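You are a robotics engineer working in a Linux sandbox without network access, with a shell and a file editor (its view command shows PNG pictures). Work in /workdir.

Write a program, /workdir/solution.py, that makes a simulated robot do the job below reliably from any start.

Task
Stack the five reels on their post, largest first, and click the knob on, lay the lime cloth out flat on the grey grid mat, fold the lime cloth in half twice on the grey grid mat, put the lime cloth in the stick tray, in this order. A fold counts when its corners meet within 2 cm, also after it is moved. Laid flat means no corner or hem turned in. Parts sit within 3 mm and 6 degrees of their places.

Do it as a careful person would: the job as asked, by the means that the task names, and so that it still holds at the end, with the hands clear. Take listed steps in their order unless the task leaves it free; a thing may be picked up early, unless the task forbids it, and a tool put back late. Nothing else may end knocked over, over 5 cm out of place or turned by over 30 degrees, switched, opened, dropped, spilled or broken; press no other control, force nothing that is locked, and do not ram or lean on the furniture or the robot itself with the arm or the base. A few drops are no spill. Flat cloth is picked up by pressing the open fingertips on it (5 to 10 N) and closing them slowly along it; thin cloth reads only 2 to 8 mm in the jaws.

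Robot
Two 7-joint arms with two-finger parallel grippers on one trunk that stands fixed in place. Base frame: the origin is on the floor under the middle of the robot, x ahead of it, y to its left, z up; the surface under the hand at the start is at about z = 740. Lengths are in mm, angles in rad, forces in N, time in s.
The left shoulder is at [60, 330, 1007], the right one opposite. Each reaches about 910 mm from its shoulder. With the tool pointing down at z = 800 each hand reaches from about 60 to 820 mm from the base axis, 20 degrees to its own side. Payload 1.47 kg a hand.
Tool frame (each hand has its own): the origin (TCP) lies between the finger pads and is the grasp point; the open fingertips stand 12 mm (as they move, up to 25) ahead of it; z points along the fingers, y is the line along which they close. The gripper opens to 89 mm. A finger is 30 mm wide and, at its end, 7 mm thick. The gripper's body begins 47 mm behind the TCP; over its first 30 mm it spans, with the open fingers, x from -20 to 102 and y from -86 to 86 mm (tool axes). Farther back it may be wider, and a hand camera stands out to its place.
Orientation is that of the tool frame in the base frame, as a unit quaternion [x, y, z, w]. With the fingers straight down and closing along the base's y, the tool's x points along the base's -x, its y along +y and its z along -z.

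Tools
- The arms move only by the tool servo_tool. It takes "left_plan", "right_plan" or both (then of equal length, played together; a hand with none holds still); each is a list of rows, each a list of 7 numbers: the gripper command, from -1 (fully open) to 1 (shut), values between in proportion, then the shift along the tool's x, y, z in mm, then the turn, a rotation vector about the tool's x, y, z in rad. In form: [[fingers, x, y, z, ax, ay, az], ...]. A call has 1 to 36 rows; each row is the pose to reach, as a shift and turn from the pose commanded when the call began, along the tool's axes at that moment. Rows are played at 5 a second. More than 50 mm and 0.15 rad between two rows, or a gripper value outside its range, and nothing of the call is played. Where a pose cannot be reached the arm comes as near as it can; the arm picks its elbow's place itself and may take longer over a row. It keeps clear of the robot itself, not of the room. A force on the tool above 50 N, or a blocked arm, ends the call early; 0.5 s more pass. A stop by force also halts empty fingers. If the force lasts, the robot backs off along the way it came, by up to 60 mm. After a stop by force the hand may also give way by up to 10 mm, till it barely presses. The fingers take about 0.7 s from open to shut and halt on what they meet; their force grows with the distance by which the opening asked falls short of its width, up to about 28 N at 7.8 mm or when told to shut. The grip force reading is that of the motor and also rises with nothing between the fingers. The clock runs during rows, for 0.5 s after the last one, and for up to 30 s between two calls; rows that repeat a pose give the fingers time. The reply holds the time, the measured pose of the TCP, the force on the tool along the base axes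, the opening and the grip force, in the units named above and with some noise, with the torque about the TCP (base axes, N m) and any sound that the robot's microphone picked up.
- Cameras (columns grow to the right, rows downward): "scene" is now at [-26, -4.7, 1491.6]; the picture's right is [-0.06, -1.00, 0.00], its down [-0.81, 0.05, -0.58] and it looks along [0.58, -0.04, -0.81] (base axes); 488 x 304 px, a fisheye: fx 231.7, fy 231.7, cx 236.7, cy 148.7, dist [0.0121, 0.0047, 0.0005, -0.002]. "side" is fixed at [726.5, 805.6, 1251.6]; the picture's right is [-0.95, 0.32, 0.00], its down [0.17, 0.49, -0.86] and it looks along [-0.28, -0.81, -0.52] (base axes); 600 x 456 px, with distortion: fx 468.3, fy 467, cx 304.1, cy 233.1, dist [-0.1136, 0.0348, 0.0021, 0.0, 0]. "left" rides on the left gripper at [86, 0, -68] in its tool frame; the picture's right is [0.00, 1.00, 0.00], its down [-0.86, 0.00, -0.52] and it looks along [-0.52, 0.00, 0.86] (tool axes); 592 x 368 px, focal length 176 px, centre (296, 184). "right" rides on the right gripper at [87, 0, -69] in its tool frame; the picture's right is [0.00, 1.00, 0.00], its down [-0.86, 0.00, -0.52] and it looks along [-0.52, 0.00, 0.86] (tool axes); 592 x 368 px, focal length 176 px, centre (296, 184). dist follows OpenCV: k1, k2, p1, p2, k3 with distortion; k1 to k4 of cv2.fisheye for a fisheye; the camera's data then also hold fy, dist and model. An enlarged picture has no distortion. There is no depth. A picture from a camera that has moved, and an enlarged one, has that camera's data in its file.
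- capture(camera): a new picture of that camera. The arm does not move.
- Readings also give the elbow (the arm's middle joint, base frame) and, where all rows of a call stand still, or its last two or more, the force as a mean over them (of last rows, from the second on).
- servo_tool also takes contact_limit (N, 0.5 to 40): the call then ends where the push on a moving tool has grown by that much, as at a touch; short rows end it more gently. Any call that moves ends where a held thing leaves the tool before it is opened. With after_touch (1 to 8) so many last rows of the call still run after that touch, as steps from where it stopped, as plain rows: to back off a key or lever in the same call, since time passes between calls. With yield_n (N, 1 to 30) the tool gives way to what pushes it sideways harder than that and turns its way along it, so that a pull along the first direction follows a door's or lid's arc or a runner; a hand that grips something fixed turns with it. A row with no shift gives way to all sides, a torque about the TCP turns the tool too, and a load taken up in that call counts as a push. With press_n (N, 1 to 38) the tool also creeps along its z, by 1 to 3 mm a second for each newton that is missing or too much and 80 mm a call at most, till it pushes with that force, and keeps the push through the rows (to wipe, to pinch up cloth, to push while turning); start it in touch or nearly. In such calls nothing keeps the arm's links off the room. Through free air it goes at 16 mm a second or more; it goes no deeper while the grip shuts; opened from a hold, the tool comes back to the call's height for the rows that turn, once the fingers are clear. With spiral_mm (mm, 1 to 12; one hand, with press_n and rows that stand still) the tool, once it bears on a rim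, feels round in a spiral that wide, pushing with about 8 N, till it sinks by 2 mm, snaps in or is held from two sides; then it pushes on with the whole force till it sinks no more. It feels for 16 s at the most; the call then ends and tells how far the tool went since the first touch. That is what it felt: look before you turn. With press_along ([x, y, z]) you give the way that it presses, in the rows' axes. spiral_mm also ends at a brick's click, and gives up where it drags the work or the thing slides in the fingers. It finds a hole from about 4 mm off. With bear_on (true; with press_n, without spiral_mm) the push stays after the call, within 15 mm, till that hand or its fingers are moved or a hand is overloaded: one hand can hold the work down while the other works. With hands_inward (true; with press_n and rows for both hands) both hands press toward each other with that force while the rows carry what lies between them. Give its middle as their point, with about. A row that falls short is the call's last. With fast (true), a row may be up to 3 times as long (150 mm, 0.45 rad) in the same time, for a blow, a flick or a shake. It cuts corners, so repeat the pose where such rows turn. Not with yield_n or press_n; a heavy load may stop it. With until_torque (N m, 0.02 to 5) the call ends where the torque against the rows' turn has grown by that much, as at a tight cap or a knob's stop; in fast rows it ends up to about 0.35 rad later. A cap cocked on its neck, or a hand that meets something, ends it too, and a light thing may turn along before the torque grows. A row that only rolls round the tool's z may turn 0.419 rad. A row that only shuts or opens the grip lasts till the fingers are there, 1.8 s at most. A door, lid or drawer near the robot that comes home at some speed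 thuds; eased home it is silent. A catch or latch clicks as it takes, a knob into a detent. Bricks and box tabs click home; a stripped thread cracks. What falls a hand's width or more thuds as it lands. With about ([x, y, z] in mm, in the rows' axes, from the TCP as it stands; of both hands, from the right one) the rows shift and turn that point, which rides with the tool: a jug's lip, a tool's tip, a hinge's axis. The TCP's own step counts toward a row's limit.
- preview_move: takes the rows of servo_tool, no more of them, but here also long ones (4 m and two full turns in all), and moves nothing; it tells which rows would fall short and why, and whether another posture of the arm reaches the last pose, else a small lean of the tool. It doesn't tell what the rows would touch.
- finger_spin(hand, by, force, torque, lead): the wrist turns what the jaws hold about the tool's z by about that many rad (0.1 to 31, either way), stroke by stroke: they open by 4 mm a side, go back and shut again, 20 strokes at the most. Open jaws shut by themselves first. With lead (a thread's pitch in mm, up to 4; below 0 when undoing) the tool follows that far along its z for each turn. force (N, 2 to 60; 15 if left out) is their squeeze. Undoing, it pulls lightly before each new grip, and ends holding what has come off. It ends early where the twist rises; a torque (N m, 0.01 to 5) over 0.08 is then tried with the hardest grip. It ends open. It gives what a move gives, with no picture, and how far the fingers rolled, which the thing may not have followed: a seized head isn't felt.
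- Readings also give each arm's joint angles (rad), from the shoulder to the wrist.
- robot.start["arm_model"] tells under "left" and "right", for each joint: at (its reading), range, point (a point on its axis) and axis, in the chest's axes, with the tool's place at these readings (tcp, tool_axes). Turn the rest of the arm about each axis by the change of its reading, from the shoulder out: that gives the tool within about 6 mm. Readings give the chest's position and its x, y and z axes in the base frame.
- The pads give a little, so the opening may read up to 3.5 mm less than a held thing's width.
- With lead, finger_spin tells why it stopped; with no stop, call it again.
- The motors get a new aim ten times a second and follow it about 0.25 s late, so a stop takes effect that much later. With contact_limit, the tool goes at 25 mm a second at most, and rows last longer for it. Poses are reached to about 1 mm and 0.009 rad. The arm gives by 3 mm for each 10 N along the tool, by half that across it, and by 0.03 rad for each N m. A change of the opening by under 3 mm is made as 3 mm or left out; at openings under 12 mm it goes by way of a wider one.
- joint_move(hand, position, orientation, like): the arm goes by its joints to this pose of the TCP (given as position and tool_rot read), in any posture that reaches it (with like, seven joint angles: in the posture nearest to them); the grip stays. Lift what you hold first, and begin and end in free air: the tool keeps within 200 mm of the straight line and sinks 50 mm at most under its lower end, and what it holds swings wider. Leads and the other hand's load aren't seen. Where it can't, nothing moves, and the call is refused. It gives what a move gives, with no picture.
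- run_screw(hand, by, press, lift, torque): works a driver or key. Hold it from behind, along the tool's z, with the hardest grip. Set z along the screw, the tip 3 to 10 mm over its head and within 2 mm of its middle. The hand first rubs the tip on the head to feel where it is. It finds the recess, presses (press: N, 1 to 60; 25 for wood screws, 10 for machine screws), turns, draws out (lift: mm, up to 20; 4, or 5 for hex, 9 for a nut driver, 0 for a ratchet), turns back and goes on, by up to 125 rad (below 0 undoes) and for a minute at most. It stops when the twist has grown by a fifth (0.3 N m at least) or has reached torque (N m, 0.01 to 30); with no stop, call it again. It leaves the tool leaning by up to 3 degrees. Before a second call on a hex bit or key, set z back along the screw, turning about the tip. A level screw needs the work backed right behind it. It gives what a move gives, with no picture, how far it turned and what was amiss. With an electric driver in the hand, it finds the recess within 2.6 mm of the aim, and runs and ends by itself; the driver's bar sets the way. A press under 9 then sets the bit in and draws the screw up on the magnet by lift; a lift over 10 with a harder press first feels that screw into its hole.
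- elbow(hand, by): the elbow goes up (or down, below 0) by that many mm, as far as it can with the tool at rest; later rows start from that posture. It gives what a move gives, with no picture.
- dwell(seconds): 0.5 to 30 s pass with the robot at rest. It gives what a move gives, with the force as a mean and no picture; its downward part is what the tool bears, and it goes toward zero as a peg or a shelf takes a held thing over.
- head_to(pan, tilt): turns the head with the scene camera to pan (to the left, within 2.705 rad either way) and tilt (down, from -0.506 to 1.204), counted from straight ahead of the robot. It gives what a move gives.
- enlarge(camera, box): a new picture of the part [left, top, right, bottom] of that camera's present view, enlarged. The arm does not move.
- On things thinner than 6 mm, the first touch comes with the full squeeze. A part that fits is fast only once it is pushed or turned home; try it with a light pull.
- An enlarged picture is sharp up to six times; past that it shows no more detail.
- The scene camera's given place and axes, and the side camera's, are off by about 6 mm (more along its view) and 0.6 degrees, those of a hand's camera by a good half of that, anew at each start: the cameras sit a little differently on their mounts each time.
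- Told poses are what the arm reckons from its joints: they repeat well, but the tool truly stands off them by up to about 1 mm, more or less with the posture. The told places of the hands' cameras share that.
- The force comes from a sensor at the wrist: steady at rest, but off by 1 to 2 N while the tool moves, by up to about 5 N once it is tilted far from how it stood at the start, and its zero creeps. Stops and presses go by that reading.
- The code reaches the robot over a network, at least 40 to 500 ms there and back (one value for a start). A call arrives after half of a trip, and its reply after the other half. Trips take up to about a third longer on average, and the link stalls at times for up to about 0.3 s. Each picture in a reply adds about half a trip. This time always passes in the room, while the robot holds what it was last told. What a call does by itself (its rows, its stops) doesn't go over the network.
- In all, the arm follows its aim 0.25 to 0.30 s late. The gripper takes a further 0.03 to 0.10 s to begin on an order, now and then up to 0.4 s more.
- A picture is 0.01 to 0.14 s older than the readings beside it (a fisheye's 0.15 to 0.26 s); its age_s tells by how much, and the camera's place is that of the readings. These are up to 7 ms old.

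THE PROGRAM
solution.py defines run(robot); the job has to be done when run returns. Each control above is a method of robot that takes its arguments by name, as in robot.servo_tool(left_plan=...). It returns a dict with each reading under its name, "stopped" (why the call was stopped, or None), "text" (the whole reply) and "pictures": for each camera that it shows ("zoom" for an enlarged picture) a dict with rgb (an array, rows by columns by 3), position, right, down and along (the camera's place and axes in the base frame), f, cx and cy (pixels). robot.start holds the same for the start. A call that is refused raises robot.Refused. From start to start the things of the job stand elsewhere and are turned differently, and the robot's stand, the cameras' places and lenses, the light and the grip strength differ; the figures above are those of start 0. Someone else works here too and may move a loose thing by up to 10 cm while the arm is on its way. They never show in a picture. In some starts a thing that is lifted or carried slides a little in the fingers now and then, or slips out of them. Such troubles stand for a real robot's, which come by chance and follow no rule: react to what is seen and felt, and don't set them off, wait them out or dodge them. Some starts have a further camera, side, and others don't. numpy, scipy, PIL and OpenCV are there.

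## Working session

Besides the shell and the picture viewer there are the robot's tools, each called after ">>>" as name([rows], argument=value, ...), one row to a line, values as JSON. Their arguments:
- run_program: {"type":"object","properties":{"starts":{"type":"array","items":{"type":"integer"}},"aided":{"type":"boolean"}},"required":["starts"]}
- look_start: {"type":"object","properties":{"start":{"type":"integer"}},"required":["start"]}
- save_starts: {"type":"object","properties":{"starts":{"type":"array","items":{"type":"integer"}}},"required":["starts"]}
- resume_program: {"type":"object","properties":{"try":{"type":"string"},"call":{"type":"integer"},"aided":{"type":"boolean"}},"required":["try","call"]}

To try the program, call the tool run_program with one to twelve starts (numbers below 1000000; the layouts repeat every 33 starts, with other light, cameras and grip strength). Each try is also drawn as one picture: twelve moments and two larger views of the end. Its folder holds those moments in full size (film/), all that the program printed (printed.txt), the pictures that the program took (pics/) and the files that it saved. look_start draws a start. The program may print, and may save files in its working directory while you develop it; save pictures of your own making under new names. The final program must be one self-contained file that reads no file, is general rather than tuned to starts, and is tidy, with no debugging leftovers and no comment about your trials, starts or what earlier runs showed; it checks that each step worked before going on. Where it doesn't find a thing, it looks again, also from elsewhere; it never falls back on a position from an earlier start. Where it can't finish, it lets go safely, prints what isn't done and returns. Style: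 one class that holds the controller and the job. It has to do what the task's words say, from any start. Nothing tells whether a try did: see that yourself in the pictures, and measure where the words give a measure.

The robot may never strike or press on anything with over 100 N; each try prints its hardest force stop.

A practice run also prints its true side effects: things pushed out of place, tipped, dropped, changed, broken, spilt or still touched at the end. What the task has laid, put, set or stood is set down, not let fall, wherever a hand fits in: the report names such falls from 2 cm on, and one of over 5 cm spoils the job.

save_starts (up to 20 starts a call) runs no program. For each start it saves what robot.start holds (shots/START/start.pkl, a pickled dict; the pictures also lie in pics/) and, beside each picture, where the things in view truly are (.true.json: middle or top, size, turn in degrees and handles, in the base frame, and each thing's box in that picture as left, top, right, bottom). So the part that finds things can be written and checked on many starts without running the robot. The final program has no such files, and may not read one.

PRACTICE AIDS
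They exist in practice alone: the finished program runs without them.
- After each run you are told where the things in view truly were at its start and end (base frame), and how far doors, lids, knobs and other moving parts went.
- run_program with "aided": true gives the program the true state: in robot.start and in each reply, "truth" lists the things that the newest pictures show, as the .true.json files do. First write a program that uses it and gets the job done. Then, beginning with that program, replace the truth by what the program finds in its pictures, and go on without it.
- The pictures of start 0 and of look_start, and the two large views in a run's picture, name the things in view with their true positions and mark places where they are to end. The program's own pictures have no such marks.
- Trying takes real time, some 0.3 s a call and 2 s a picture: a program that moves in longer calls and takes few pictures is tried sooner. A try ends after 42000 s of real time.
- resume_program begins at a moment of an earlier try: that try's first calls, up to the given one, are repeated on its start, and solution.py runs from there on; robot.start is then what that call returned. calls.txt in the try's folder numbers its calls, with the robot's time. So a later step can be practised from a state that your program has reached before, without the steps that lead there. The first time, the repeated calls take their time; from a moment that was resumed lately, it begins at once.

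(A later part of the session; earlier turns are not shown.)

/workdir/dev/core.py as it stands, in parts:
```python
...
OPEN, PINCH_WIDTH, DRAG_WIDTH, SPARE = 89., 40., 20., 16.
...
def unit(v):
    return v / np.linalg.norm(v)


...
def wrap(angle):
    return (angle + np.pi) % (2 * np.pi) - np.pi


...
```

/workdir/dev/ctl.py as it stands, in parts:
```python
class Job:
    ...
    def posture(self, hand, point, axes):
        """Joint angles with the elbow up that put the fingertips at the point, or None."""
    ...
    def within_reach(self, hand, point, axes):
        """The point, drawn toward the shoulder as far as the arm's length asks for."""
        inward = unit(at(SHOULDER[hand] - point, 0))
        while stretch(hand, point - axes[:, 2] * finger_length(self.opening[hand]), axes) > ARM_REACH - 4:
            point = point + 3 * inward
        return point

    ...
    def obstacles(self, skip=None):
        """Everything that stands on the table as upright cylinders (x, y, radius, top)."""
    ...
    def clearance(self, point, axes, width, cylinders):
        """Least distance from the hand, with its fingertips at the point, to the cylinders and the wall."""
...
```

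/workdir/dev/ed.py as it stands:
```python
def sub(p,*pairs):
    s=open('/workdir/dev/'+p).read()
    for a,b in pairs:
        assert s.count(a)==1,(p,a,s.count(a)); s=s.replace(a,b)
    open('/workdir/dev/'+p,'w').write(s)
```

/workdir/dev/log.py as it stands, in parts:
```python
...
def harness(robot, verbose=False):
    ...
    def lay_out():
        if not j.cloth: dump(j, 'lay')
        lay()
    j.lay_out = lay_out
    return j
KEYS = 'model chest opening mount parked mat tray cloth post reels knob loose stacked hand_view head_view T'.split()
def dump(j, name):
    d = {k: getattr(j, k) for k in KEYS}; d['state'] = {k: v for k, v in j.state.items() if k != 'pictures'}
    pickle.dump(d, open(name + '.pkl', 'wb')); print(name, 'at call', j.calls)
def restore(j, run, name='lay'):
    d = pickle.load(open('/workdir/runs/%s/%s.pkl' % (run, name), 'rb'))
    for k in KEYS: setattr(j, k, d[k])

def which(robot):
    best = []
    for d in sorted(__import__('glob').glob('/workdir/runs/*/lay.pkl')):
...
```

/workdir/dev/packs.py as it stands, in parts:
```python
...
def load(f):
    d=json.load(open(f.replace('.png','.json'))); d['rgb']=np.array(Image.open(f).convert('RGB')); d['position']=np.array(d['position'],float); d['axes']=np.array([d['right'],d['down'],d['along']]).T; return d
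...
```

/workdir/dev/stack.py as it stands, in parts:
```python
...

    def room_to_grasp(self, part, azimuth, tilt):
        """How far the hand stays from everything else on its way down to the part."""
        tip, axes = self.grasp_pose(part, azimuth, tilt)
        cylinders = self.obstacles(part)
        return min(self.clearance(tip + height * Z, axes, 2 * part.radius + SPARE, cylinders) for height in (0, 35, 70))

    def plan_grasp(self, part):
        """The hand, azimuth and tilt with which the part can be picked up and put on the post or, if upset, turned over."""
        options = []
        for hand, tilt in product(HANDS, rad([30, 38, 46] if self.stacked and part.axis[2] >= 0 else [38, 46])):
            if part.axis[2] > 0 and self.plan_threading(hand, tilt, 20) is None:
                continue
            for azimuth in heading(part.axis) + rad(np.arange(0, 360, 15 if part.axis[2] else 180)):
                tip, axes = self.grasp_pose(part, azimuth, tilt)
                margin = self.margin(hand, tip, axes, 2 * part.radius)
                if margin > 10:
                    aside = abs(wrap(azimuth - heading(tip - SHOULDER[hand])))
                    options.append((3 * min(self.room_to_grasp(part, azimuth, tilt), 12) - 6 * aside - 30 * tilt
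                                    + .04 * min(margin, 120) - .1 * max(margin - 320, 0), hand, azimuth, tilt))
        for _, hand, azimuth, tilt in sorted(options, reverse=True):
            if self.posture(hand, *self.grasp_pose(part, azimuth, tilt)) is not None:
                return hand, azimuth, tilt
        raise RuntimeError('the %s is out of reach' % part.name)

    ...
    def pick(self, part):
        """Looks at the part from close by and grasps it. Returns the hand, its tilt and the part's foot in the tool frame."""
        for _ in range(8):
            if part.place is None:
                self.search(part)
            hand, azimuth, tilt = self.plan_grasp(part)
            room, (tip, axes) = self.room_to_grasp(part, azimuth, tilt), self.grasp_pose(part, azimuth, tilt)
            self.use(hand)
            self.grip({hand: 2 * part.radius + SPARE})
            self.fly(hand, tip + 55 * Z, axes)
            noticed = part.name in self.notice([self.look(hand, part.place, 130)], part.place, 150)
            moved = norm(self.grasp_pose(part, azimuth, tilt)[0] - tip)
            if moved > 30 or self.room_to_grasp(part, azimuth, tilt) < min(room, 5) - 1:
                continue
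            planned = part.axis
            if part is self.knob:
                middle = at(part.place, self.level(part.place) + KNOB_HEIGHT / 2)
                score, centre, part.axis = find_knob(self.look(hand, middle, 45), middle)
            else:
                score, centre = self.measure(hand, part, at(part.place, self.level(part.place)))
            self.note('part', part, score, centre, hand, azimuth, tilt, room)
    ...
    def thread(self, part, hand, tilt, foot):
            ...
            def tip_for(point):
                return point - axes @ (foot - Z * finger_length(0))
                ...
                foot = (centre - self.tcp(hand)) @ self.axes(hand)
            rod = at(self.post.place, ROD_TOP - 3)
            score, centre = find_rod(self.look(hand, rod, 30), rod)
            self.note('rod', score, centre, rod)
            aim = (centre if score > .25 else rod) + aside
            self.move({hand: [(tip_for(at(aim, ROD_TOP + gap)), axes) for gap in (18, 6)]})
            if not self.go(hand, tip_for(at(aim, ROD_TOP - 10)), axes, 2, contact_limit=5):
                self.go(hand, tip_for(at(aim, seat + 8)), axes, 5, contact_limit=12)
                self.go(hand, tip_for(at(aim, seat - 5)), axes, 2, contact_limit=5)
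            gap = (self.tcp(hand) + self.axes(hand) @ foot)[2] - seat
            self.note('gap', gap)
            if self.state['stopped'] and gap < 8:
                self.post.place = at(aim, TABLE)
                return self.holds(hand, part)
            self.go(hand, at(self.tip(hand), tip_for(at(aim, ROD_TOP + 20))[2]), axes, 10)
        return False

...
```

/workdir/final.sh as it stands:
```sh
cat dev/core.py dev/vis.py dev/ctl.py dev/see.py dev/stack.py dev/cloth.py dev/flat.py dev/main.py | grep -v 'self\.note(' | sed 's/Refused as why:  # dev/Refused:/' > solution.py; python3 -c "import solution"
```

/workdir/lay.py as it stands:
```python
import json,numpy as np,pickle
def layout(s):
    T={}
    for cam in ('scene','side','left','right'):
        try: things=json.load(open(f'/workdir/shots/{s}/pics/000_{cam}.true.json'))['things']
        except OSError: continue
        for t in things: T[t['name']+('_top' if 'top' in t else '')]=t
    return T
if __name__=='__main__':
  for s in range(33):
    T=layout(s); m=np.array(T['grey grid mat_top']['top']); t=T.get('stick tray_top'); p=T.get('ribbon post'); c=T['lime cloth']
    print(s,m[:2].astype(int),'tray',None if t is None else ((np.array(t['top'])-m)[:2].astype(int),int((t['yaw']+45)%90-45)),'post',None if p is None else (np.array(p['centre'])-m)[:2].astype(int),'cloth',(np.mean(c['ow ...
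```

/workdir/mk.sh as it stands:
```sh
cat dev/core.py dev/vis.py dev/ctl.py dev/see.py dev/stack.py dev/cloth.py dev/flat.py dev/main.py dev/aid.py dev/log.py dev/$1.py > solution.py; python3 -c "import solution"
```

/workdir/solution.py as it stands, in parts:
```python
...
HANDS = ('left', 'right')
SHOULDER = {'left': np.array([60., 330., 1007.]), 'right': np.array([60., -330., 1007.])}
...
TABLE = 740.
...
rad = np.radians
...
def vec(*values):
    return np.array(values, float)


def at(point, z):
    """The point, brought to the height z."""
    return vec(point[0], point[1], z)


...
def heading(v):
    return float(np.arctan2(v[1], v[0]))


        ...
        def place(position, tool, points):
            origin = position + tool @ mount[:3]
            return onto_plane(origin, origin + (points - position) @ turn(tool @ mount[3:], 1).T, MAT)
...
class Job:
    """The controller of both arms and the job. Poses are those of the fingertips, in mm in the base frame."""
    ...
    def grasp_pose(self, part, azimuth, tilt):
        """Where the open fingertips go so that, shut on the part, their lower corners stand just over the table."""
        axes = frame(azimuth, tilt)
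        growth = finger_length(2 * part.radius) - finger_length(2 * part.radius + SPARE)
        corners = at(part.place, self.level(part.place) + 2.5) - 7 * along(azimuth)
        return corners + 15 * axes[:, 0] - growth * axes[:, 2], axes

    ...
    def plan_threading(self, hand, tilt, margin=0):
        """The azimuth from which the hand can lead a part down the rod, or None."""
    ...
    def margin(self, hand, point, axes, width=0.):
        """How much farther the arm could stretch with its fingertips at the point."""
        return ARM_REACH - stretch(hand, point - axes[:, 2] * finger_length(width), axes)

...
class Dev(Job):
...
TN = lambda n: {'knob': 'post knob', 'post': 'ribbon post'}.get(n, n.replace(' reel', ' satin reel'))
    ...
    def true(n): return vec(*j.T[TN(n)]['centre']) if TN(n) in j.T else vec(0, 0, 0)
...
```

>>> run_program(starts=[183,187,193,216,162,163,164,165,166,167], aided=true)

```text
start 183: the program ran to its end; ended at 370 s after 217 calls; force stops 0; side effects: none; picture: runs/096_start183/film.png
truly, at the start (base frame, mm): ribbon post middle [446.0, -254.0, 794.0], turned -83.0 degrees; purple satin reel middle [573.0, -582.0, 748.0], turned -124.0 degrees; orange satin reel middle [359.0, -8.0, 748.0], turned 4.0 degrees; red satin reel middle [705.0, -574.0, 748.0], turned -8.0 degrees; teal satin reel middle [565.0, 114.0, 748.0], turned 121.0 degrees; pink satin reel middle [472.0, -477.0, 748.0], turned -93.0 degrees; post knob middle [585.0, -464.0, 750.0], turned -1.0 degrees; lime cloth middle [689.0, -234.0, 742.0], its own corners [[512.0, -100.0, 743.0], [555.0, -399.0, 743.0], [856.0, -362.0, 743.0], [813.0, -63.0, 745.0]], 100% lying open; grey grid mat top [685.0, -255.0, 742.0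], turned 90.0 degrees; stick tray top [735.0, 70.0, 744.0], turned -90.0 degrees
truly, at the end (base frame, mm): ribbon post middle [446.0, -254.0, 794.0], turned -83.0 degrees; purple satin reel middle [446.0, -254.0, 764.0], turned -44.0 degrees; orange satin reel middle [446.0, -255.0, 780.0], turned -8.0 degrees; red satin reel middle [446.0, -255.0, 796.0], turned 37.0 degrees; teal satin reel middle [447.0, -255.0, 812.0], turned 108.0 degrees; pink satin reel middle [447.0, -254.0, 828.0], turned 42.0 degrees; post knob middle [446.0, -254.0, 847.0], turned 56.0 degrees; lime cloth middle [689.0, -234.0, 742.0], its own corners [[512.0, -100.0, 743.0], [555.0, -399.0, 743.0], [856.0, -362.0, 743.0], [813.0, -63.0, 745.0]], 100% lying open; grey grid mat top [685.0, -255.0, 742.0], turned 90.0 degrees; stick tray top [735.0, 70.0, 744.0], turned -90.0 degrees; brown shipping carton back bottom flap middle [458.0, 620.0, 752.0], turned to 0.0 degrees (shut 90.0, open 0.0); brown shipping carton right bottom flap middle [462.0, 585.0, 745.0], turned to -0.0 degrees (shut 90.0, open 0.0); brown shipping carton front bottom flap middle [458.0, 790.0, 742.0], turned to 0.0 degrees (shut 90.0, open 0.0)
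truly, parts that move: brown shipping carton back bottom flap turns from 90 (shut) to 0 (open) degrees: 0 at the start, 0 to 0 on the way, 0 at the end; brown shipping carton right bottom flap turns from 90 (shut) to 0 (open) degrees: -0 at the start, -0 to -0 on the way, -0 at the end; brown shipping carton front bottom flap turns from 90 (shut) to 0 (open) degrees: 0 at the start, 0 to 0 on the way, 0 at the end; brown shipping carton left bottom flap turns from 90 (shut) to 0 (open) degrees: 0 at the start, 0 to 0 on the way, 0 at the end
pin r285/30 r62 0.64 pin r45/30 r69 0.02 pin r255/30 r55 0.65 held 0.70 [-2.3 -2.5  1.1] rod 0.70 [0. 0.] gap 1.4
kno r345/30 r138 0.52 held 0.56 [ 0.  -1.5  0. ] rod 0.68 [-0.8 -1. ] gap 6.8
p14 None 858.3 f2; p27 snap 857.4 f0; ERR [('lay_out', 1321), ('dump', 1328)]
Stopped: Can't pickle <function post_likeness at 0x7f98c45653a0>: import of module '<run_path>' failed. Not done: lay the cloth out flat, fold it twice, put it in the tray.

start 187: the program ran to its end; ended at 278 s after 193 calls; force stops 0; side effects: none; picture: runs/096_start187/film.png
truly, at the start (base frame, mm): ribbon post middle [395.0, -245.0, 794.0], turned 93.0 degrees; purple satin reel middle [550.0, -499.0, 748.0], turned -56.0 degrees; orange satin reel middle [385.0, -111.0, 748.0], turned -160.0 degrees; red satin reel middle [405.0, -333.0, 748.0], turned -122.0 degrees; teal satin reel middle [381.0, 47.0, 748.0], turned -11.0 degrees; pink satin reel middle [481.0, -330.0, 748.0], turned -99.0 degrees; post knob middle [720.0, -520.0, 750.0], turned 20.0 degrees; lime cloth middle [691.0, -236.0, 742.0], its own corners [[540.0, -74.0, 743.0], [530.0, -376.0, 743.0], [833.0, -392.0, 743.0], [843.0, -90.0, 745.0]],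 100% lying open; grey grid mat top [685.0, -255.0, 742.0], turned 90.0 degrees; stick tray top [773.0, 78.0, 744.0], turned -95.0 degrees
truly, at the end (base frame, mm): ribbon post middle [394.0, -245.0, 794.0], turned 93.0 degrees; purple satin reel middle [395.0, -246.0, 764.0], turned 13.0 degrees; orange satin reel middle [395.0, -245.0, 780.0], turned -159.0 degrees; red satin reel middle [395.0, -245.0, 796.0], turned -173.0 degrees; teal satin reel middle [395.0, -245.0, 812.0], turned -2.0 degrees; pink satin reel middle [395.0, -245.0, 828.0], turned -84.0 degrees; post knob middle [394.0, -245.0, 847.0], turned 78.0 degrees; lime cloth middle [691.0, -236.0, 742.0], its own corners [[540.0, -74.0, 743.0], [530.0, -376.0, 743.0], [833.0, -392.0, 743.0], [843.0, -90.0, 745.0]], 100% lying open; grey grid mat top [685.0, -255.0, 742.0], turned 90.0 degrees; stick tray top [773.0, 78.0, 744.0], turned -95.0 degrees; brown shipping carton back bottom flap middle [458.0, 620.0, 752.0], turned to 0.0 degrees (shut 90.0, open 0.0); brown shipping carton right bottom flap middle [462.0, 585.0, 745.0], turned to -0.0 degrees (shut 90.0, open 0.0); brown shipping carton front bottom flap middle [458.0, 790.0, 742.0], turned to 0.0 degrees (shut 90.0, open 0.0)
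truly, parts that move: brown shipping carton back bottom flap turns from 90 (shut) to 0 (open) degrees: 0 at the start, 0 to 0 on the way, 0 at the end; brown shipping carton right bottom flap turns from 90 (shut) to 0 (open) degrees: -0 at the start, -0 to -0 on the way, -0 at the end; brown shipping carton front bottom flap turns from 90 (shut) to 0 (open) degrees: 0 at the start, 0 to 0 on the way, 0 at the end; brown shipping carton left bottom flap turns from 90 (shut) to 0 (open) degrees: 0 at the start, 0 to 0 on the way, 0 at the end
p14 snap 857.4 f1; ERR [('lay_out', 1321), ('dump', 1328)]
Stopped: Can't pickle <function post_likeness at 0x7f5401b6d3a0>: import of module '<run_path>' failed. Not done: lay the cloth out flat, fold it twice, put it in the tray.

start 193: the program ran to its end; ended at 142 s after 94 calls; force stops 0; side effects: none; picture: runs/096_start193/film.png
truly, at the start (base frame, mm): ribbon post middle [381.0, -201.0, 794.0], turned -102.0 degrees; purple satin reel middle [841.0, -571.0, 748.0], turned 166.0 degrees; orange satin reel middle [320.0, -40.0, 748.0], turned -173.0 degrees; red satin reel middle [899.0, -433.0, 748.0], turned -151.0 degrees; teal satin reel middle [495.0, 13.0, 748.0], turned -178.0 degrees; pink satin reel middle [768.0, -547.0, 748.0], turned 93.0 degrees; post knob middle [696.0, -520.0, 750.0], turned 30.0 degrees; lime cloth middle [671.0, -199.0, 742.0], its own corners [[488.0, -74.0, 743.0], [545.0, -371.0, 743.0], [844.0, -319.0, 741.0], [786.0, -23.0, 743.0]], 100% lying open; grey grid mat top [635.0, -255.0, 742.0], turned 90.0 degrees; stick tray top [665.0, 82.0, 744.0], turned -85.0 degrees; stick tray middle [665.0, 82.0, 752.0], turned -85.0 degrees
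truly, at the end (base frame, mm): ribbon post middle [381.0, -201.0, 794.0], turned -102.0 degrees; purple satin reel middle [381.0, -201.0, 764.0], turned -117.0 degrees; orange satin reel middle [381.0, -201.0, 780.0], turned 129.0 degrees; red satin reel middle [899.0, -433.0, 748.0], turned -151.0 degrees; teal satin reel middle [495.0, 13.0, 748.0], turned -178.0 degrees; pink satin reel middle [768.0, -547.0, 748.0], turned 93.0 degrees; post knob middle [696.0, -520.0, 750.0], turned 30.0 degrees; lime cloth middle [671.0, -199.0, 742.0], its own corners [[488.0, -74.0, 743.0], [545.0, -371.0, 743.0], [844.0, -319.0, 741.0], [786.0, -23.0, 743.0]], 100% lying open; grey grid mat top [635.0, -255.0, 742.0], turned 90.0 degrees; stick tray top [665.0, 82.0, 744.0], turned -85.0 degrees; brown shipping carton back bottom flap middle [408.0, 620.0, 752.0], turned to 0.0 degrees (shut 90.0, open 0.0); brown shipping carton right bottom flap middle [412.0, 585.0, 745.0], turned to -0.0 degrees (shut 90.0, open 0.0); brown shipping carton front bottom flap middle [408.0, 790.0, 742.0], turned to 0.0 degrees (shut 90.0, open 0.0); brown shipping carton left bottom flap middle [412.0, 825.0, 749.0], turned to 0.0 degrees (shut 90.0, open 0.0); brown shipping carton back wall middle [502.0, 620.0, 752.0], turned to 178.0 degrees (shut 90.0, open 0.0)
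truly, parts that move: brown shipping carton back bottom flap turns from 90 (shut) to 0 (open) degrees: 0 at the start, 0 to 0 on the way, 0 at the end; brown shipping carton right bottom flap turns from 90 (shut) to 0 (open) degrees: -0 at the start, -0 to -0 on the way, -0 at the end; brown shipping carton front bottom flap turns from 90 (shut) to 0 (open) degrees: 0 at the start, 0 to 0 on the way, 0 at the end; brown shipping carton left bottom flap turns from 90 (shut) to 0 (open) degrees: 0 at the start, 0 to 0 on the way, 0 at the end; brown shipping carton back wall turns from 90 (shut) to 0 (open) degrees: 178 at the start, 178 to 178 on the way, 178 at the end; brown shipping carton right wall turns from 90 (shut) to 0 (open) degrees: 2 at the start, 2 to 2 on the way, 2 at the end
tray 0.46 [664.  85.]
ERR [('stack', 944), ('pick', 815), ('plan_grasp', 786)]
Stopped: the red reel is out of reach. Not done: put the red reel on the post, put the teal reel on the post, put the pink reel on the post, put the knob on the post, click the knob home, lay the cloth out flat, fold it twice, put it in the tray.

start 216: the program ran to its end; ended at 337 s after 232 calls; force stops 0; side effects: none; picture: runs/096_start216/film.png
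truly, at the start (base frame, mm): ribbon post middle [446.0, -254.0, 794.0], turned -83.0 degrees; purple satin reel middle [573.0, -582.0, 748.0], turned -124.0 degrees; orange satin reel middle [359.0, -8.0, 748.0], turned 4.0 degrees; red satin reel middle [705.0, -574.0, 748.0], turned -8.0 degrees; teal satin reel middle [565.0, 114.0, 748.0], turned 121.0 degrees; pink satin reel middle [472.0, -477.0, 748.0], turned -93.0 degrees; post knob middle [585.0, -464.0, 750.0], turned -1.0 degrees; lime cloth middle [689.0, -234.0, 742.0], its own corners [[512.0, -100.0, 743.0], [555.0, -399.0, 743.0], [856.0, -362.0, 743.0], [813.0, -63.0, 745.0]], 100% lying open; grey grid mat top [685.0, -255.0, 742.0], turned 90.0 degrees; stick tray top [735.0, 70.0, 744.0], turned -90.0 degrees; stick tray middle [735.0, 70.0, 752.0], turned -90.0 degrees
truly, at the end (base frame, mm): ribbon post middle [447.0, -254.0, 794.0], turned -82.0 degrees; purple satin reel middle [447.0, -254.0, 764.0], turned -54.0 degrees; orange satin reel middle [447.0, -254.0, 780.0], turned -5.0 degrees; red satin reel middle [447.0, -254.0, 796.0], turned 38.0 degrees; teal satin reel middle [447.0, -254.0, 812.0], turned 65.0 degrees; pink satin reel middle [447.0, -254.0, 828.0], turned 12.0 degrees; post knob middle [447.0, -254.0, 847.0], turned 55.0 degrees; lime cloth middle [689.0, -234.0, 742.0], its own corners [[512.0, -100.0, 743.0], [555.0, -399.0, 743.0], [856.0, -362.0, 743.0], [813.0, -63.0, 745.0]], 100% lying open; grey grid mat top [685.0, -255.0, 742.0], turned 90.0 degrees; stick tray top [735.0, 70.0, 744.0], turned -90.0 degrees; brown shipping carton back bottom flap middle [458.0, 620.0, 752.0], turned to 0.0 degrees (shut 90.0, open 0.0); brown shipping carton right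 bottom flap middle [462.0, 585.0, 745.0], turned to -0.0 degrees (shut 90.0, open 0.0); brown shipping carton front bottom flap middle [458.0, 790.0, 742.0], turned to 0.0 degrees (shut 90.0, open 0.0)
truly, parts that move: brown shipping carton back bottom flap turns from 90 (shut) to 0 (open) degrees: 0 at the start, 0 to 0 on the way, 0 at the end; brown shipping carton right bottom flap turns from 90 (shut) to 0 (open) degrees: -0 at the start, -0 to -0 on the way, -0 at the end; brown shipping carton front bottom flap turns from 90 (shut) to 0 (open) degrees: 0 at the start, 0 to 0 on the way, 0 at the end; brown shipping carton left bottom flap turns from 90 (shut) to 0 (open) degrees: 0 at the start, 0 to 0 on the way, 0 at the end
  stop: servo_tool stopped in row 5 (right hand): the held thing left the tool; the commanded pose 
pur r330/38 r38 0.84 LOST purple reel
pur r330/38 r40 0.83 pur r330/38 r44 0.83 held 0.85 [-0.7 -1.7  1.2] rod 0.57 [0.8 0.5] gap 1.0
p14 None 857.9 f1; p27 snap 856.7 f1; ERR [('lay_out', 1321), ('dump', 1328)]
Stopped: Can't pickle <function post_likeness at 0x7f970a9213a0>: import of module '<run_path>' failed. Not done: lay the cloth out flat, fold it twice, put it in the tray.

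start 162: the program ran to its end; ended at 244 s after 139 calls; force stops 0; side effects: none; picture: runs/096_start162/film.png
truly, at the start (base frame, mm): ribbon post middle [320.0, 111.0, 794.0], turned -67.0 degrees; purple satin reel middle [639.0, -431.0, 748.0], turned -9.0 degrees; orange satin reel middle [483.0, 193.0, 748.0], turned 28.0 degrees; red satin reel middle [316.0, -353.0, 748.0], turned 159.0 degrees; teal satin reel middle [500.0, 93.0, 748.0], turned 161.0 degrees; pink satin reel middle [910.0, -239.0, 748.0], turned -4.0 degrees; post knob middle [376.0, -368.0, 750.0], turned 103.0 degrees; lime cloth middle [630.0, -120.0, 742.0], its own corners [[445.0, 2.0, 743.0], [507.0, -294.0, 743.0], [805.0, -237.0, 743.0], [743.0, 58.0, 745.0]], 100% lying open; grey grid mat top [635.0, -155.0, 742.0], turned 90.0 degrees; stick tray top [679.0, 189.0, 744.0], turned -83.0 degrees; stick tray middle [679.0, 189.0, 752.0], turned -83.0 degrees; red tape gun middle [466.0, 494.0, 769.0], turned 10.0 degrees
truly, at the end (base frame, mm): ribbon post middle [320.0, 111.0, 794.0], turned -67.0 degrees; purple satin reel middle [319.0, 111.0, 764.0], turned 65.0 degrees; orange satin reel middle [319.0, 111.0, 780.0], turned 43.0 degrees; red satin reel middle [319.0, 111.0, 796.0], turned -142.0 degrees; teal satin reel middle [319.0, 111.0, 812.0], turned 176.0 degrees; pink satin reel middle [910.0, -239.0, 748.0], turned -4.0 degrees; post knob middle [376.0, -368.0, 750.0], turned 103.0 degrees; lime cloth middle [630.0, -120.0, 742.0], its own corners [[445.0, 2.0, 743.0], [507.0, -294.0, 743.0], [805.0, -237.0, 743.0], [743.0, 58.0, 745.0]], 100% lying open; grey grid mat top [635.0, -155.0, 742.0], turned 90.0 degrees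; stick tray top [679.0, 189.0, 744.0], turned -83.0 degrees; brown shipping carton back bottom flap middle [408.0, 720.0, 752.0], turned to 0.0 degrees (shut 90.0, open 0.0); brown shipping carton right bottom flap middle [412.0, 685.0, 745.0], turned to -0.0 degrees (shut 90.0, open 0.0); red tape gun middle [466.0, 494.0, 769.0], turned 10.0 degrees; brown shipping carton back wall middle [502.0, 720.0, 752.0], turned to 178.0 degrees (shut 90.0, open 0.0)
truly, parts that move: brown shipping carton back bottom flap turns from 90 (shut) to 0 (open) degrees: 0 at the start, 0 to 0 on the way, 0 at the end; brown shipping carton right bottom flap turns from 90 (shut) to 0 (open) degrees: -0 at the start, -0 to -0 on the way, -0 at the end; brown shipping carton back wall turns from 90 (shut) to 0 (open) degrees: 178 at the start, 178 to 178 on the way, 178 at the end
ERR [('stack', 944), ('pick', 815), ('plan_grasp', 786)]
Stopped: the pink reel is out of reach. Not done: put the pink reel on the post, put the knob on the post, click the knob home, lay the cloth out flat, fold it twice, put it in the tray.

start 163: the program ran to its end; ended at 361 s after 230 calls; force stops 0; side effects: none; picture: runs/096_start163/film.png
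truly, at the start (base frame, mm): ribbon post middle [545.0, 182.0, 794.0], turned 145.0 degrees; purple satin reel middle [739.0, -493.0, 748.0], turned 63.0 degrees; orange satin reel middle [403.0, 109.0, 748.0], turned -113.0 degrees; red satin reel middle [575.0, -569.0, 748.0], turned -120.0 degrees; teal satin reel middle [537.0, 75.0, 748.0], turned -162.0 degrees; pink satin reel middle [432.0, -204.0, 748.0], turned -16.0 degrees; post knob middle [442.0, -432.0, 750.0], turned 39.0 degrees; lime cloth middle [716.0, -242.0, 742.0], its own corners [[541.0, -105.0, 743.0], [579.0, -405.0, 741.0], [881.0, -373.0, 743.0], [843.0, -73.0, 745.0]], 100% lying open; grey grid mat top [685.0, -205.0, 742.0], turned 90.0 degrees; stick tray top [775.0, 133.0, 744.0], turned -86.0 degrees; red tape gun middle [516.0, 444.0, 769.0], turned 10.0 degrees
truly, at the end (base frame, mm): ribbon post middle [546.0, 178.0, 794.0], turned 145.0 degrees; purple satin reel middle [545.0, 178.0, 764.0], turned 124.0 degrees; orange satin reel middle [545.0, 178.0, 780.0], turned -110.0 degrees; red satin reel middle [545.0, 178.0, 796.0], turned -59.0 degrees; teal satin reel middle [546.0, 177.0, 812.0], turned -161.0 degrees; pink satin reel middle [545.0, 178.0, 828.0], turned 26.0 degrees; post knob middle [546.0, 178.0, 847.0], turned 159.0 degrees; lime cloth middle [716.0, -242.0, 742.0], its own corners [[541.0, -105.0, 743.0], [579.0, -405.0, 741.0], [881.0, -373.0, 743.0], [843.0, -73.0, 745.0]], 100% lying open; grey grid mat top [685.0, -205.0, 742.0], turned 90.0 degrees; stick tray top [775.0, 133.0, 744.0], turned -86.0 degrees; brown shipping carton back bottom flap middle [458.0, 670.0, 752.0], turned to 0.0 degrees (shut 90.0, open 0.0); brown shipping carton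 right bottom flap middle [462.0, 635.0, 745.0], turned to -0.0 degrees (shut 90.0, open 0.0)
truly, parts that move: brown shipping carton back bottom flap turns from 90 (shut) to 0 (open) degrees: 0 at the start, 0 to 0 on the way, 0 at the end; brown shipping carton right bottom flap turns from 90 (shut) to 0 (open) degrees: -0 at the start, -0 to -0 on the way, -0 at the end
pur r345/38 r86 0.83 held 0.84 [ 0.1 -2.2 -3.5] rod 0.58 [-0.5  0.2] gap -3.6 held 0.85 [0.5 0.  1.2] rod 0.59 [-0.8 -0.8] gap -2.2 held 0.85 [0.4 0.7 0. ] rod 0.61 [-0.2  0. ] gap -2.5
red r345/30 r115 0.86 held 0.87 [ 1.1 -2.  -2.3] rod 0.65 [-0.2 -0.2] gap -2.7 held 0.87 [ 0.5 -0.2  1.1] rod 0.66 [-0.5 -1. ] gap -1.5
tea r45/30 r30 0.85 held 0.85 [ 2.  -1.8 -2.3] rod 0.68 [-1. -1.] gap -2.5 held 0.85 [-0.6  0.4  0. ] rod 0.69 [ 0.  -0.2] gap -2.6
p14 None 858.8 f1; p27 snap 857.8 f-0; ERR [('lay_out', 1321), ('dump', 1328)]
Stopped: Can't pickle <function post_likeness at 0x7f4ed9e6d3a0>: import of module '<run_path>' failed. Not done: lay the cloth out flat, fold it twice, put it in the tray.

start 164: the program ran to its end; ended at 266 s after 191 calls; force stops 0; side effects: none; picture: runs/096_start164/film.png
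truly, at the start (base frame, mm): ribbon post middle [347.0, -137.0, 794.0], turned 130.0 degrees; purple satin reel middle [555.0, -634.0, 748.0], turned 52.0 degrees; orange satin reel middle [523.0, 72.0, 748.0], turned 170.0 degrees; red satin reel middle [402.0, -248.0, 748.0], turned -164.0 degrees; teal satin reel middle [391.0, -22.0, 748.0], turned 168.0 degrees; pink satin reel middle [353.0, -329.0, 748.0], turned -104.0 degrees; post knob middle [417.0, -426.0, 750.0], turned -173.0 degrees; lime cloth middle [610.0, -284.0, 742.0], its own corners [[415.0, -178.0, 741.0], [502.0, -467.0, 741.0], [794.0, -387.0, 743.0], [708.0, -97.0, 745.0]], 100% lying open; grey grid mat top [635.0, -255.0, 742.0], turned 90.0 degrees; stick tray top [742.0, 65.0, 744.0], turned -90.0 degrees
truly, at the end (base frame, mm): ribbon post middle [346.0, -138.0, 794.0], turned 130.0 degrees; purple satin reel middle [346.0, -138.0, 764.0], turned 159.0 degrees; orange satin reel middle [347.0, -138.0, 780.0], turned 142.0 degrees; red satin reel middle [347.0, -138.0, 796.0], turned 167.0 degrees; teal satin reel middle [347.0, -138.0, 812.0], turned 155.0 degrees; pink satin reel middle [346.0, -138.0, 828.0], turned -109.0 degrees; post knob middle [346.0, -138.0, 847.0], turned -170.0 degrees; lime cloth middle [610.0, -284.0, 742.0], its own corners [[415.0, -178.0, 741.0], [502.0, -467.0, 741.0], [794.0, -387.0, 743.0], [708.0, -97.0, 745.0]], 100% lying open; grey grid mat top [635.0, -255.0, 742.0], turned 90.0 degrees; stick tray top [742.0, 65.0, 744.0], turned -90.0 degrees; brown shipping carton back bottom flap middle [408.0, 620.0, 752.0], turned to 0.0 degrees (shut 90.0, open 0.0); brown shipping carton right bottom flap middle [412.0, 585.0, 745.0], turned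 to -0.0 degrees (shut 90.0, open 0.0); brown shipping carton front bottom flap middle [408.0, 790.0, 742.0], turned to 0.0 degrees (shut 90.0, open 0.0); brown shipping carton left bottom flap middle [412.0, 825.0, 749.0], turned to 0.0 degrees (shut 90.0, open 0.0); brown shipping carton back wall middle [502.0, 620.0, 752.0], turned to 178.0 degrees (shut 90.0, open 0.0)
truly, parts that move: brown shipping carton back bottom flap turns from 90 (shut) to 0 (open) degrees: 0 at the start, 0 to 0 on the way, 0 at the end; brown shipping carton right bottom flap turns from 90 (shut) to 0 (open) degrees: -0 at the start, -0 to -0 on the way, -0 at the end; brown shipping carton front bottom flap turns from 90 (shut) to 0 (open) degrees: 0 at the start, 0 to 0 on the way, 0 at the end; brown shipping carton left bottom flap turns from 90 (shut) to 0 (open) degrees: 0 at the start, 0 to 0 on the way, 0 at the end; brown shipping carton back wall turns from 90 (shut) to 0 (open) degrees: 178 at the start, 178 to 178 on the way, 178 at the end; brown shipping carton right wall turns from 90 (shut) to 0 (open) degrees: 2 at the start, 2 to 2 on the way, 2 at the end
p14 snap 858.0 f0; ERR [('lay_out', 1321), ('dump', 1328)]
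Stopped: Can't pickle <function post_likeness at 0x7fda2fca93a0>: import of module '<run_path>' failed. Not done: lay the cloth out flat, fold it twice, put it in the tray.

start 165: the program ran to its end; ended at 353 s after 217 calls; force stops 0; side effects: none; picture: runs/096_start165/film.png
truly, at the start (base frame, mm): ribbon post middle [324.0, 98.0, 794.0], turned 93.0 degrees; purple satin reel middle [602.0, -403.0, 748.0], turned -164.0 degrees; orange satin reel middle [531.0, 229.0, 748.0], turned 4.0 degrees; red satin reel middle [585.0, -292.0, 748.0], turned 173.0 degrees; teal satin reel middle [460.0, 216.0, 748.0], turned -11.0 degrees; pink satin reel middle [362.0, -7.0, 748.0], turned -25.0 degrees; post knob middle [659.0, -323.0, 750.0], turned 85.0 degrees; lime cloth middle [669.0, -48.0, 742.0], its own corners [[505.0, 102.0, 743.0], [520.0, -200.0, 743.0], [823.0, -191.0, 743.0], [808.0, 111.0, 745.0]], 100% lying open; grey grid mat top [635.0, -55.0, 742.0], turned 90.0 degrees; stick tray top [735.0, 290.0, 744.0], turned -85.0 degrees; yellow painting t-shirt middle [590.0, -669.0, 765.0], its own corners (two of the hem, then the upper outer ends) [[580.0, -692.0, 741.0], [574.0, -669.0, 793.0], [540.0, -753.0, 741.0], [550.0, -573.0, 741.0]], the middle of its top edge [717.0, -730.0, 747.0], 21% lying open; stick tray middle [735.0, 290.0, 752.0], turned -85.0 degrees; shipping label middle [702.0, 575.0, 815.0], turned -90.0 degrees; red tape gun middle [466.0, 594.0, 769.0], turned 10.0 degrees; label feeder middle [728.0, 575.0, 777.0], turned -90.0 degrees
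truly, at the end (base frame, mm): ribbon post middle [325.0, 98.0, 794.0], turned 93.0 degrees; purple satin reel middle [325.0, 98.0, 764.0], turned -105.0 degrees; orange satin reel middle [325.0, 98.0, 780.0], turned 17.0 degrees; red satin reel middle [325.0, 98.0, 796.0], turned -129.0 degrees; teal satin reel middle [325.0, 98.0, 812.0], turned -14.0 degrees; pink satin reel middle [325.0, 98.0, 828.0], turned -71.0 degrees; post knob middle [325.0, 98.0, 847.0], turned 123.0 degrees; lime cloth middle [669.0, -48.0, 742.0], its own corners [[505.0, 102.0, 743.0], [520.0, -200.0, 743.0], [823.0, -191.0, 743.0], [808.0, 111.0, 745.0]], 100% lying open; grey grid mat top [635.0, -55.0, 742.0], turned 90.0 degrees; stick tray top [735.0, 290.0, 744.0], turned -85.0 degrees; brown shipping carton right bottom flap middle [412.0, 785.0, 745.0], turned to -0.0 degrees (shut 90.0, open 0.0); red tape gun middle [466.0, 594.0, 769.0], turned 10.0 degrees; brown shipping carton back bottom flap middle [408.0, 820.0, 752.0], turned to 0.0 degrees (shut 90.0, open 0.0)
truly, parts that move: brown shipping carton right bottom flap turns from 90 (shut) to 0 (open) degrees: -0 at the start, -0 to -0 on the way, -0 at the end; brown shipping carton back bottom flap turns from 90 (shut) to 0 (open) degrees: 0 at the start, 0 to 0 on the way, 0 at the end
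pur r345/38 r34 0.84 pur r345/38 r34 0.02 pur l300/38 r25 0.84 held 0.86 [ 0.5 -0.4  1.2] rod 0.64 [0.8 0. ] gap 2.6
kno r0/30 r231 0.57 held 0.53 [ 0.8 -2.2  0. ] rod 0.72 [ 0.8 -0.2] gap 7.5
p14 None 858.7 f1; p27 snap 857.6 f1; ERR [('lay_out', 1321), ('dump', 1328)]
Stopped: Can't pickle <function post_likeness at 0x7fdae4db53a0>: import of module '<run_path>' failed. Not done: lay the cloth out flat, fold it twice, put it in the tray.

start 166: the program ran to its end; ended at 372 s after 258 calls; force stops 0; side effects: none; picture: runs/096_start166/film.png
truly, at the start (base frame, mm): ribbon post middle [320.0, 19.0, 794.0], turned 80.0 degrees; purple satin reel middle [489.0, -420.0, 748.0], turned 21.0 degrees; orange satin reel middle [509.0, 211.0, 748.0], turned 13.0 degrees; red satin reel middle [342.0, -217.0, 748.0], turned -124.0 degrees; teal satin reel middle [457.0, 135.0, 748.0], turned -86.0 degrees; pink satin reel middle [877.0, -324.0, 748.0], turned -176.0 degrees; post knob middle [602.0, -418.0, 750.0], turned 140.0 degrees; lime cloth middle [573.0, -147.0, 742.0], its own corners [[381.0, -36.0, 741.0], [460.0, -327.0, 743.0], [755.0, -254.0, 743.0], [676.0, 38.0, 745.0]], 100% lying open; grey grid mat top [635.0, -155.0, 742.0], turned 90.0 degrees; stick tray top [695.0, 172.0, 744.0], turned -92.0 degrees
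truly, at the end (base frame, mm): ribbon post middle [320.0, 18.0, 794.0], turned 80.0 degrees; purple satin reel middle [320.0, 19.0, 764.0], turned 48.0 degrees; orange satin reel middle [320.0, 18.0, 780.0], turned 27.0 degrees; red satin reel middle [320.0, 18.0, 796.0], turned -94.0 degrees; teal satin reel middle [320.0, 19.0, 812.0], turned -77.0 degrees; pink satin reel middle [320.0, 19.0, 828.0], turned -103.0 degrees; post knob middle [320.0, 18.0, 847.0], turned -65.0 degrees; lime cloth middle [573.0, -147.0, 742.0], its own corners [[381.0, -36.0, 741.0], [460.0, -327.0, 743.0], [755.0, -254.0, 743.0], [676.0, 38.0, 745.0]], 100% lying open; grey grid mat top [635.0, -155.0, 742.0], turned 90.0 degrees; stick tray top [695.0, 172.0, 744.0], turned -92.0 degrees; brown shipping carton back bottom flap middle [408.0, 720.0, 752.0], turned to 0.0 degrees (shut 90.0, open 0.0); brown shipping carton right bottom flap middle [412.0, 685.0, 745.0], turned to -0.0 degrees (shut 90.0, open 0.0); red tape gun middle [466.0, 494.0, 769.0], turned 10.0 degrees; brown shipping carton back wall middle [502.0, 720.0, 752.0], turned to 178.0 degrees (shut 90.0, open 0.0)
truly, parts that move: brown shipping carton back bottom flap turns from 90 (shut) to 0 (open) degrees: 0 at the start, 0 to 0 on the way, 0 at the end; brown shipping carton right bottom flap turns from 90 (shut) to 0 (open) degrees: -0 at the start, -0 to -0 on the way, -0 at the end; brown shipping carton back wall turns from 90 (shut) to 0 (open) degrees: 178 at the start, 178 to 178 on the way, 178 at the end; brown shipping carton right wall turns from 90 (shut) to 0 (open) degrees: 2 at the start, 2 to 2 on the way, 2 at the end
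REFUSED left [ 199.  629. 1040.]
  stop: servo_tool stopped in row 7 (right hand): the held thing left the tool; the commanded pose 
kno r345/30 r286 0.56 LOST knob
kno r345/30 r265 0.46 kno r-15/38 r296 0.57 kno r345/30 r397 0.53 kno r336/30 r397 0.51 kno r345/30 r397 0.58 held 0.57 [-0.5  0.5  0. ] rod 0.71 [0.5 0.2] gap 3.0
p14 snap 857.5 f-0; ERR [('lay_out', 1321), ('dump', 1328)]
Stopped: Can't pickle <function post_likeness at 0x7fd4f36c93a0>: import of module '<run_path>' failed. Not done: lay the cloth out flat, fold it twice, put it in the tray.

start 167: the program ran to its end; ended at 330 s after 191 calls; force stops 0; side effects: none; picture: runs/096_start167/film.png
truly, at the start (base frame, mm): ribbon post middle [384.0, -170.0, 794.0], turned -32.0 degrees; purple satin reel middle [307.0, -349.0, 748.0], turned 108.0 degrees; orange satin reel middle [490.0, 60.0, 748.0], turned -114.0 degrees; red satin reel middle [589.0, -554.0, 748.0], turned -48.0 degrees; teal satin reel middle [443.0, 199.0, 748.0], turned 90.0 degrees; pink satin reel middle [457.0, -470.0, 748.0], turned -68.0 degrees; post knob middle [522.0, -535.0, 750.0], turned -54.0 degrees; lime cloth middle [649.0, -202.0, 742.0], its own corners [[432.0, -159.0, 743.0], [601.0, -410.0, 741.0], [856.0, -245.0, 741.0], [687.0, 5.0, 744.0]], 100% lying open; grey grid mat top [635.0, -205.0, 742.0], turned 90.0 degrees; stick tray top [724.0, 145.0, 744.0], turned -87.0 degrees; yellow painting t-shirt middle [591.0, -819.0, 765.0], its own corners (two of the hem, then the upper outer ends) [[580.0, -842.0, 741.0], [574.0, -819.0, 793.0], [540.0, -903.0, 741.0], [550.0, -723.0, 741.0]], the middle of its top edge [717.0, -880.0, 747.0], 21% lying open
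truly, at the end (base frame, mm): ribbon post middle [387.0, -169.0, 794.0], turned -32.0 degrees; purple satin reel middle [387.0, -169.0, 764.0], turned 125.0 degrees; orange satin reel middle [387.0, -168.0, 780.0], turned -141.0 degrees; red satin reel middle [387.0, -168.0, 796.0], turned 26.0 degrees; teal satin reel middle [387.0, -168.0, 812.0], turned 78.0 degrees; pink satin reel middle [387.0, -168.0, 828.0], turned -66.0 degrees; post knob middle [387.0, -169.0, 847.0], turned 23.0 degrees; lime cloth middle [649.0, -202.0, 742.0], its own corners [[432.0, -159.0, 743.0], [601.0, -410.0, 741.0], [856.0, -245.0, 741.0], [687.0, 5.0, 744.0]], 100% lying open; grey grid mat top [635.0, -205.0, 742.0], turned 90.0 degrees; stick tray top [724.0, 145.0, 744.0], turned -87.0 degrees; brown shipping carton back bottom flap middle [408.0, 670.0, 752.0], turned to 0.0 degrees (shut 90.0, open 0.0); brown shipping carton right bottom flap middle [412.0, 635.0, 745.0], turned to -0.0 degrees (shut 90.0, open 0.0); brown shipping carton back wall middle [502.0, 670.0, 752.0], turned to 178.0 degrees (shut 90.0, open 0.0); red tape gun middle [466.0, 444.0, 769.0], turned 10.0 degrees
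truly, parts that move: brown shipping carton back bottom flap turns from 90 (shut) to 0 (open) degrees: 0 at the start, 0 to 0 on the way, 0 at the end; brown shipping carton right bottom flap turns from 90 (shut) to 0 (open) degrees: -0 at the start, -0 to -0 on the way, -0 at the end; brown shipping carton back wall turns from 90 (shut) to 0 (open) degrees: 178 at the start, 178 to 178 on the way, 178 at the end; brown shipping carton front bottom flap turns from 90 (shut) to 0 (open) degrees: 0 at the start, 0 to 0 on the way, 0 at the end; brown shipping carton left bottom flap turns from 90 (shut) to 0 (open) degrees: 0 at the start, 0 to 0 on the way, 0 at the end; brown shipping carton right wall turns from 90 (shut) to 0 (open) degrees: 2 at the start, 2 to 2 on the way, 2 at the end
p14 None 858.5 f2; p27 snap 857.5 f0; ERR [('lay_out', 1321), ('dump', 1328)]
Stopped: Can't pickle <function post_likeness at 0x7f21ca9953a0>: import of module '<run_path>' failed. Not done: lay the cloth out flat, fold it twice, put it in the tray.
```

```bash
cd /workdir; cat dev/offline.py; cat > /tmp/t8.py <<'E'
import sys,pickle,glob,json; sys.path.insert(0,'/workdir')
from solution import *
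from multiprocessing import Pool
class R: pass
def truth(s):
    T={}
    for f in glob.glob(f'/workdir/shots/{s}/pics/000_*.true.json'):
        for t in json.load(open(f))['things']: T[t['name']+('_top' if 'top' in t else '')]=t
    return T
def job(s):
    r=R(); r.start=pickle.load(open(f'/workdir/shots/{s}/start.pkl','rb')); j=Job(r); T=truth(s)
    j.post.place=at(T['ribbon post']['centre'],TABLE); j.mat=vec(*T['grey grid mat_top']['top']); j.tray=(vec(*T['stick tray_top']['top']),rad((T['stick tray_top']['yaw']+45)%90-45))
    for p in j.loose:
        n=TN(p.name); p.place=at(T[n]['centre'],TABLE) if n in T else None
    return j
def one(s):
    j=job(s); out=[]
    th={h:[t for t in (30,38,46) if j.plan_threading(h,rad(t),20) is not None] for h in HANDS}
    for p in j.loose:
        if p.place is None: out.append('?'); continue
        def m(h,t): return j.margin(h,*j.grasp_pose(p,heading(p.place-SHOULDER[h]),rad(t)),2*p.radius)
        both=max(m(h,t) for h in HANDS for t in th[h]); anyh=max(m(h,t) for h in HANDS for t in (46,54))
        if both<110: out.append('%s %.0f/%.0f'%(p.name[:3],both,anyh))
    return '%d post%s L%s R%s %s'%(s,j.post.place[:2].astype(int),th['left'] if len(th['left'])<3 else '',th['right'] if len(th['right'])<3 else '',' '.join(out))
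if __name__=='__main__': print('\n'.join(Pool(6).map(one,range(33))))
E
python3 /tmp/t8.py
```

```text
import sys; sys.path.insert(0,'/workdir')
import pickle, numpy as np, solution as S
from lay import layout
class R: pass
def job(s):
    r=R(); r.start=pickle.load(open(f'/workdir/shots/{s}/start.pkl','rb')); j=S.Job(r); T=layout(s)
    j.mat=S.vec(*T['grey grid mat_top']['top']); t=T.get('stick tray_top'); j.tray=(S.vec(*t['top']),S.rad((t['yaw']+45)%90-45)); j.post=S.vec(*T['ribbon post']['centre']); j.stacked=5
    return j,T
class Square:
    def __init__(s,c): s.centre=c
    def corners(s,a): return s.centre+151*np.array([[-1,1,0],[-1,-1,0],[1,-1,0],[1,1,0]])
    def rim(s,p,o): return p
if __name__=='__main__':
  for s in range(33):
    j,T=job(s); print(s,end=' '); j.plan_folds(Square(j.mat+[-15,18,0]))
0 post[324  98] L R 
1 post[320  19] L R pin 55/64
2 post[ 384 -170] L R 
3 post[318 161] L R kno 53/62
4 post[370  16] L R 
5 post[408 219] L R 
6 post[ 398 -103] L R 
7 post[380 125] L R 
8 post[460 185] L R 
9 post[397 255] L R pin 37/47
10 post[490 196] L R pur 38/47
11 post[400 -76] L R 
12 post[369 263] L R pur 19/28
13 post[ 399 -134] L R 
14 post[432 -61] L R 
15 post[496  49] L R 
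16 post[441 197] L R pur 72/81
17 post[ 361 -120] L R 
18 post[ 446 -254] L R 
19 post[ 381 -161] L R 
20 post[435  60] L R pin 67/76
21 post[347  21] L R 
22 post[ 395 -245] L R 
23 post[498 167] L R 
24 post[403 239] L R 
25 post[421  17] L R pur 86/95
26 post[ 398 -158] L R pur 48/58
27 post[396 -38] L R 
28 post[ 381 -201] L R pur 53/63 red 27/37
29 post[ 392 -116] L R kno 30/39
30 post[320 111] L R pin 18/27
31 post[545 182] L R 
32 post[ 347 -137] L R 
```

```bash
cd /workdir; python3 - <<'E'
import sys; sys.path.insert(0,'dev')
from ed import sub
sub('stack.py',
('''        """How far the hand stays from everything else on its way down to the part."""
        tip, axes = self.grasp_pose(part, azimuth, tilt)
        cylinders = self.obstacles(part)
        return min(self.clearance(tip + height * Z, axes, 2 * part.radius + SPARE, cylinders) for height in (0, 35, 70))
''','''        """The least that is left of reach and of distance to other things on the hand's way down to the part."""
        tip, axes = self.grasp_pose(part, azimuth, tilt)
        cylinders, width = self.obstacles(part), 2 * part.radius + SPARE
        return min(self.margin(hand, tip, axes, width) - 3,
                   *(self.clearance(tip + height * Z, axes, width, cylinders) for height in (0, 35, 70)))
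'''),
("def room_to_grasp(self, part, azimuth, tilt):","def room_to_grasp(self, part, hand, azimuth, tilt):"),
('''            for azimuth in heading(part.axis) + rad(np.arange(0, 360, 15 if part.axis[2] else 180)):
                tip, axes = self.grasp_pose(part, azimuth, tilt)
                margin = self.margin(hand, tip, axes, 2 * part.radius)
                if margin > 10:
                    aside = abs(wrap(azimuth - heading(tip - SHOULDER[hand])))
                    options.append((3 * min(self.room_to_grasp(part, azimuth, tilt), 12) - 6 * aside - 30 * tilt
                                    + .04 * min(margin, 120) - .1 * max(margin - 320, 0), hand, azimuth, tilt))
        for _, hand, azimuth, tilt in sorted(options, reverse=True):
            if self.posture(hand, *self.grasp_pose(part, azimuth, tilt)) is not None:
                return hand, azimuth, tilt
''','''            outward = heading(part.place - SHOULDER[hand])
            for azimuth in outward + rad(np.arange(0, 360, 15)) if part.axis[2] else heading(part.axis) + vec(0, np.pi):
                margin = self.margin(hand, *self.grasp_pose(part, azimuth, tilt), 2 * part.radius)
                if margin > -60:
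                    room = self.room_to_grasp(part, hand, azimuth, tilt)
                    options.append((3 * min(room, 12) - 6 * abs(wrap(azimuth - outward)) - 30 * tilt
                                    + .04 * min(margin, 120) - .1 * max(margin - 320, 0), hand, azimuth, tilt))
        for _, hand, azimuth, tilt in sorted(options, reverse=True):
            tip, axes = self.grasp_pose(part, azimuth, tilt)
            if self.posture(hand, self.within_reach(hand, tip, axes), axes) is not None:
                return hand, azimuth, tilt
'''),
("self.room_to_grasp(part, azimuth, tilt), self.grasp_pose","self.room_to_grasp(part, hand, azimuth, tilt), self.grasp_pose"),
("or self.room_to_grasp(part, azimuth, tilt) < min","or self.room_to_grasp(part, hand, azimuth, tilt) < min"),
("tip_for(at(aim, seat - 5))","tip_for(at(aim, seat - 9))"))
sub('log.py',("d = {k: getattr(j, k) for k in KEYS};","d = {k: getattr(j, k) for k in KEYS if k not in ('post', 'reels', 'knob')}; d['post_place'] = j.post.place;"),
("    for k in KEYS: setattr(j, k, d[k])\n","    for k in KEYS:\n        if k in d: setattr(j, k, d[k])\n    if 'post_place' in d: j.post.place = d['post_place']\n"))
E
sh final.sh; cat > /tmp/t9.py <<'E'
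exec(open('/tmp/t8.py').read().split('def one')[0].replace("from solution import *","from solution import *\nTN=lambda n: {'knob': 'post knob'}.get(n, n.replace(' reel', ' satin reel'))"))
def one(s):
    j=job(s); out=[]; rng=np.random.default_rng(s)
    for p in list(j.loose):
        if p.place is None: out.append('?'); continue
        true=p.place
        for e in (0,30):
            p.place=true+e*unit(at(true,0))
            h,a,t=j.plan_grasp(p); r=j.room_to_grasp(p,h,a,t); p.place=true; r2=j.room_to_grasp(p,h,a,t)
            if r<8 or (e and r2<4 and r2>=min(r,5)-1): out.append('%s+%d %s%.0f/%.0f r%.0f>%.0f'%(p.name[:3],e,h[0],np.degrees(wrap(a)),np.degrees(t),r,r2))
        j.loose.remove(p); j.stacked+=1
    return '%d %s;'%(s,' '.join(out)) if out else ''
if __name__=='__main__': print(' '.join(Pool(6).map(one,range(33))))
E
python3 /tmp/t9.py
```

```text
         9 tea+30 l1/46 r5>33 pin+30 r-3/46 r5>33; 10 pur+30 r9/46 r4>31;  12 pur+30 r4/46 r-18>11;                28 red+30 r-8/46 r-6>22; 29 kno+30 r0/46 r-7>22; 30 pin+30 r5/46 r-16>13;  
```

```bash
cd /workdir; python3 - <<'E'
import sys; sys.path.insert(0,'dev')
from ed import sub
sub('log.py',("        if not j.cloth: dump(j, 'lay')\n","        try:\n            if not j.cloth: dump(j, 'lay')\n        except Exception as e: print('no dump', e)\n"))
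E
sh mk.sh e43
```

```text
(no output)
```

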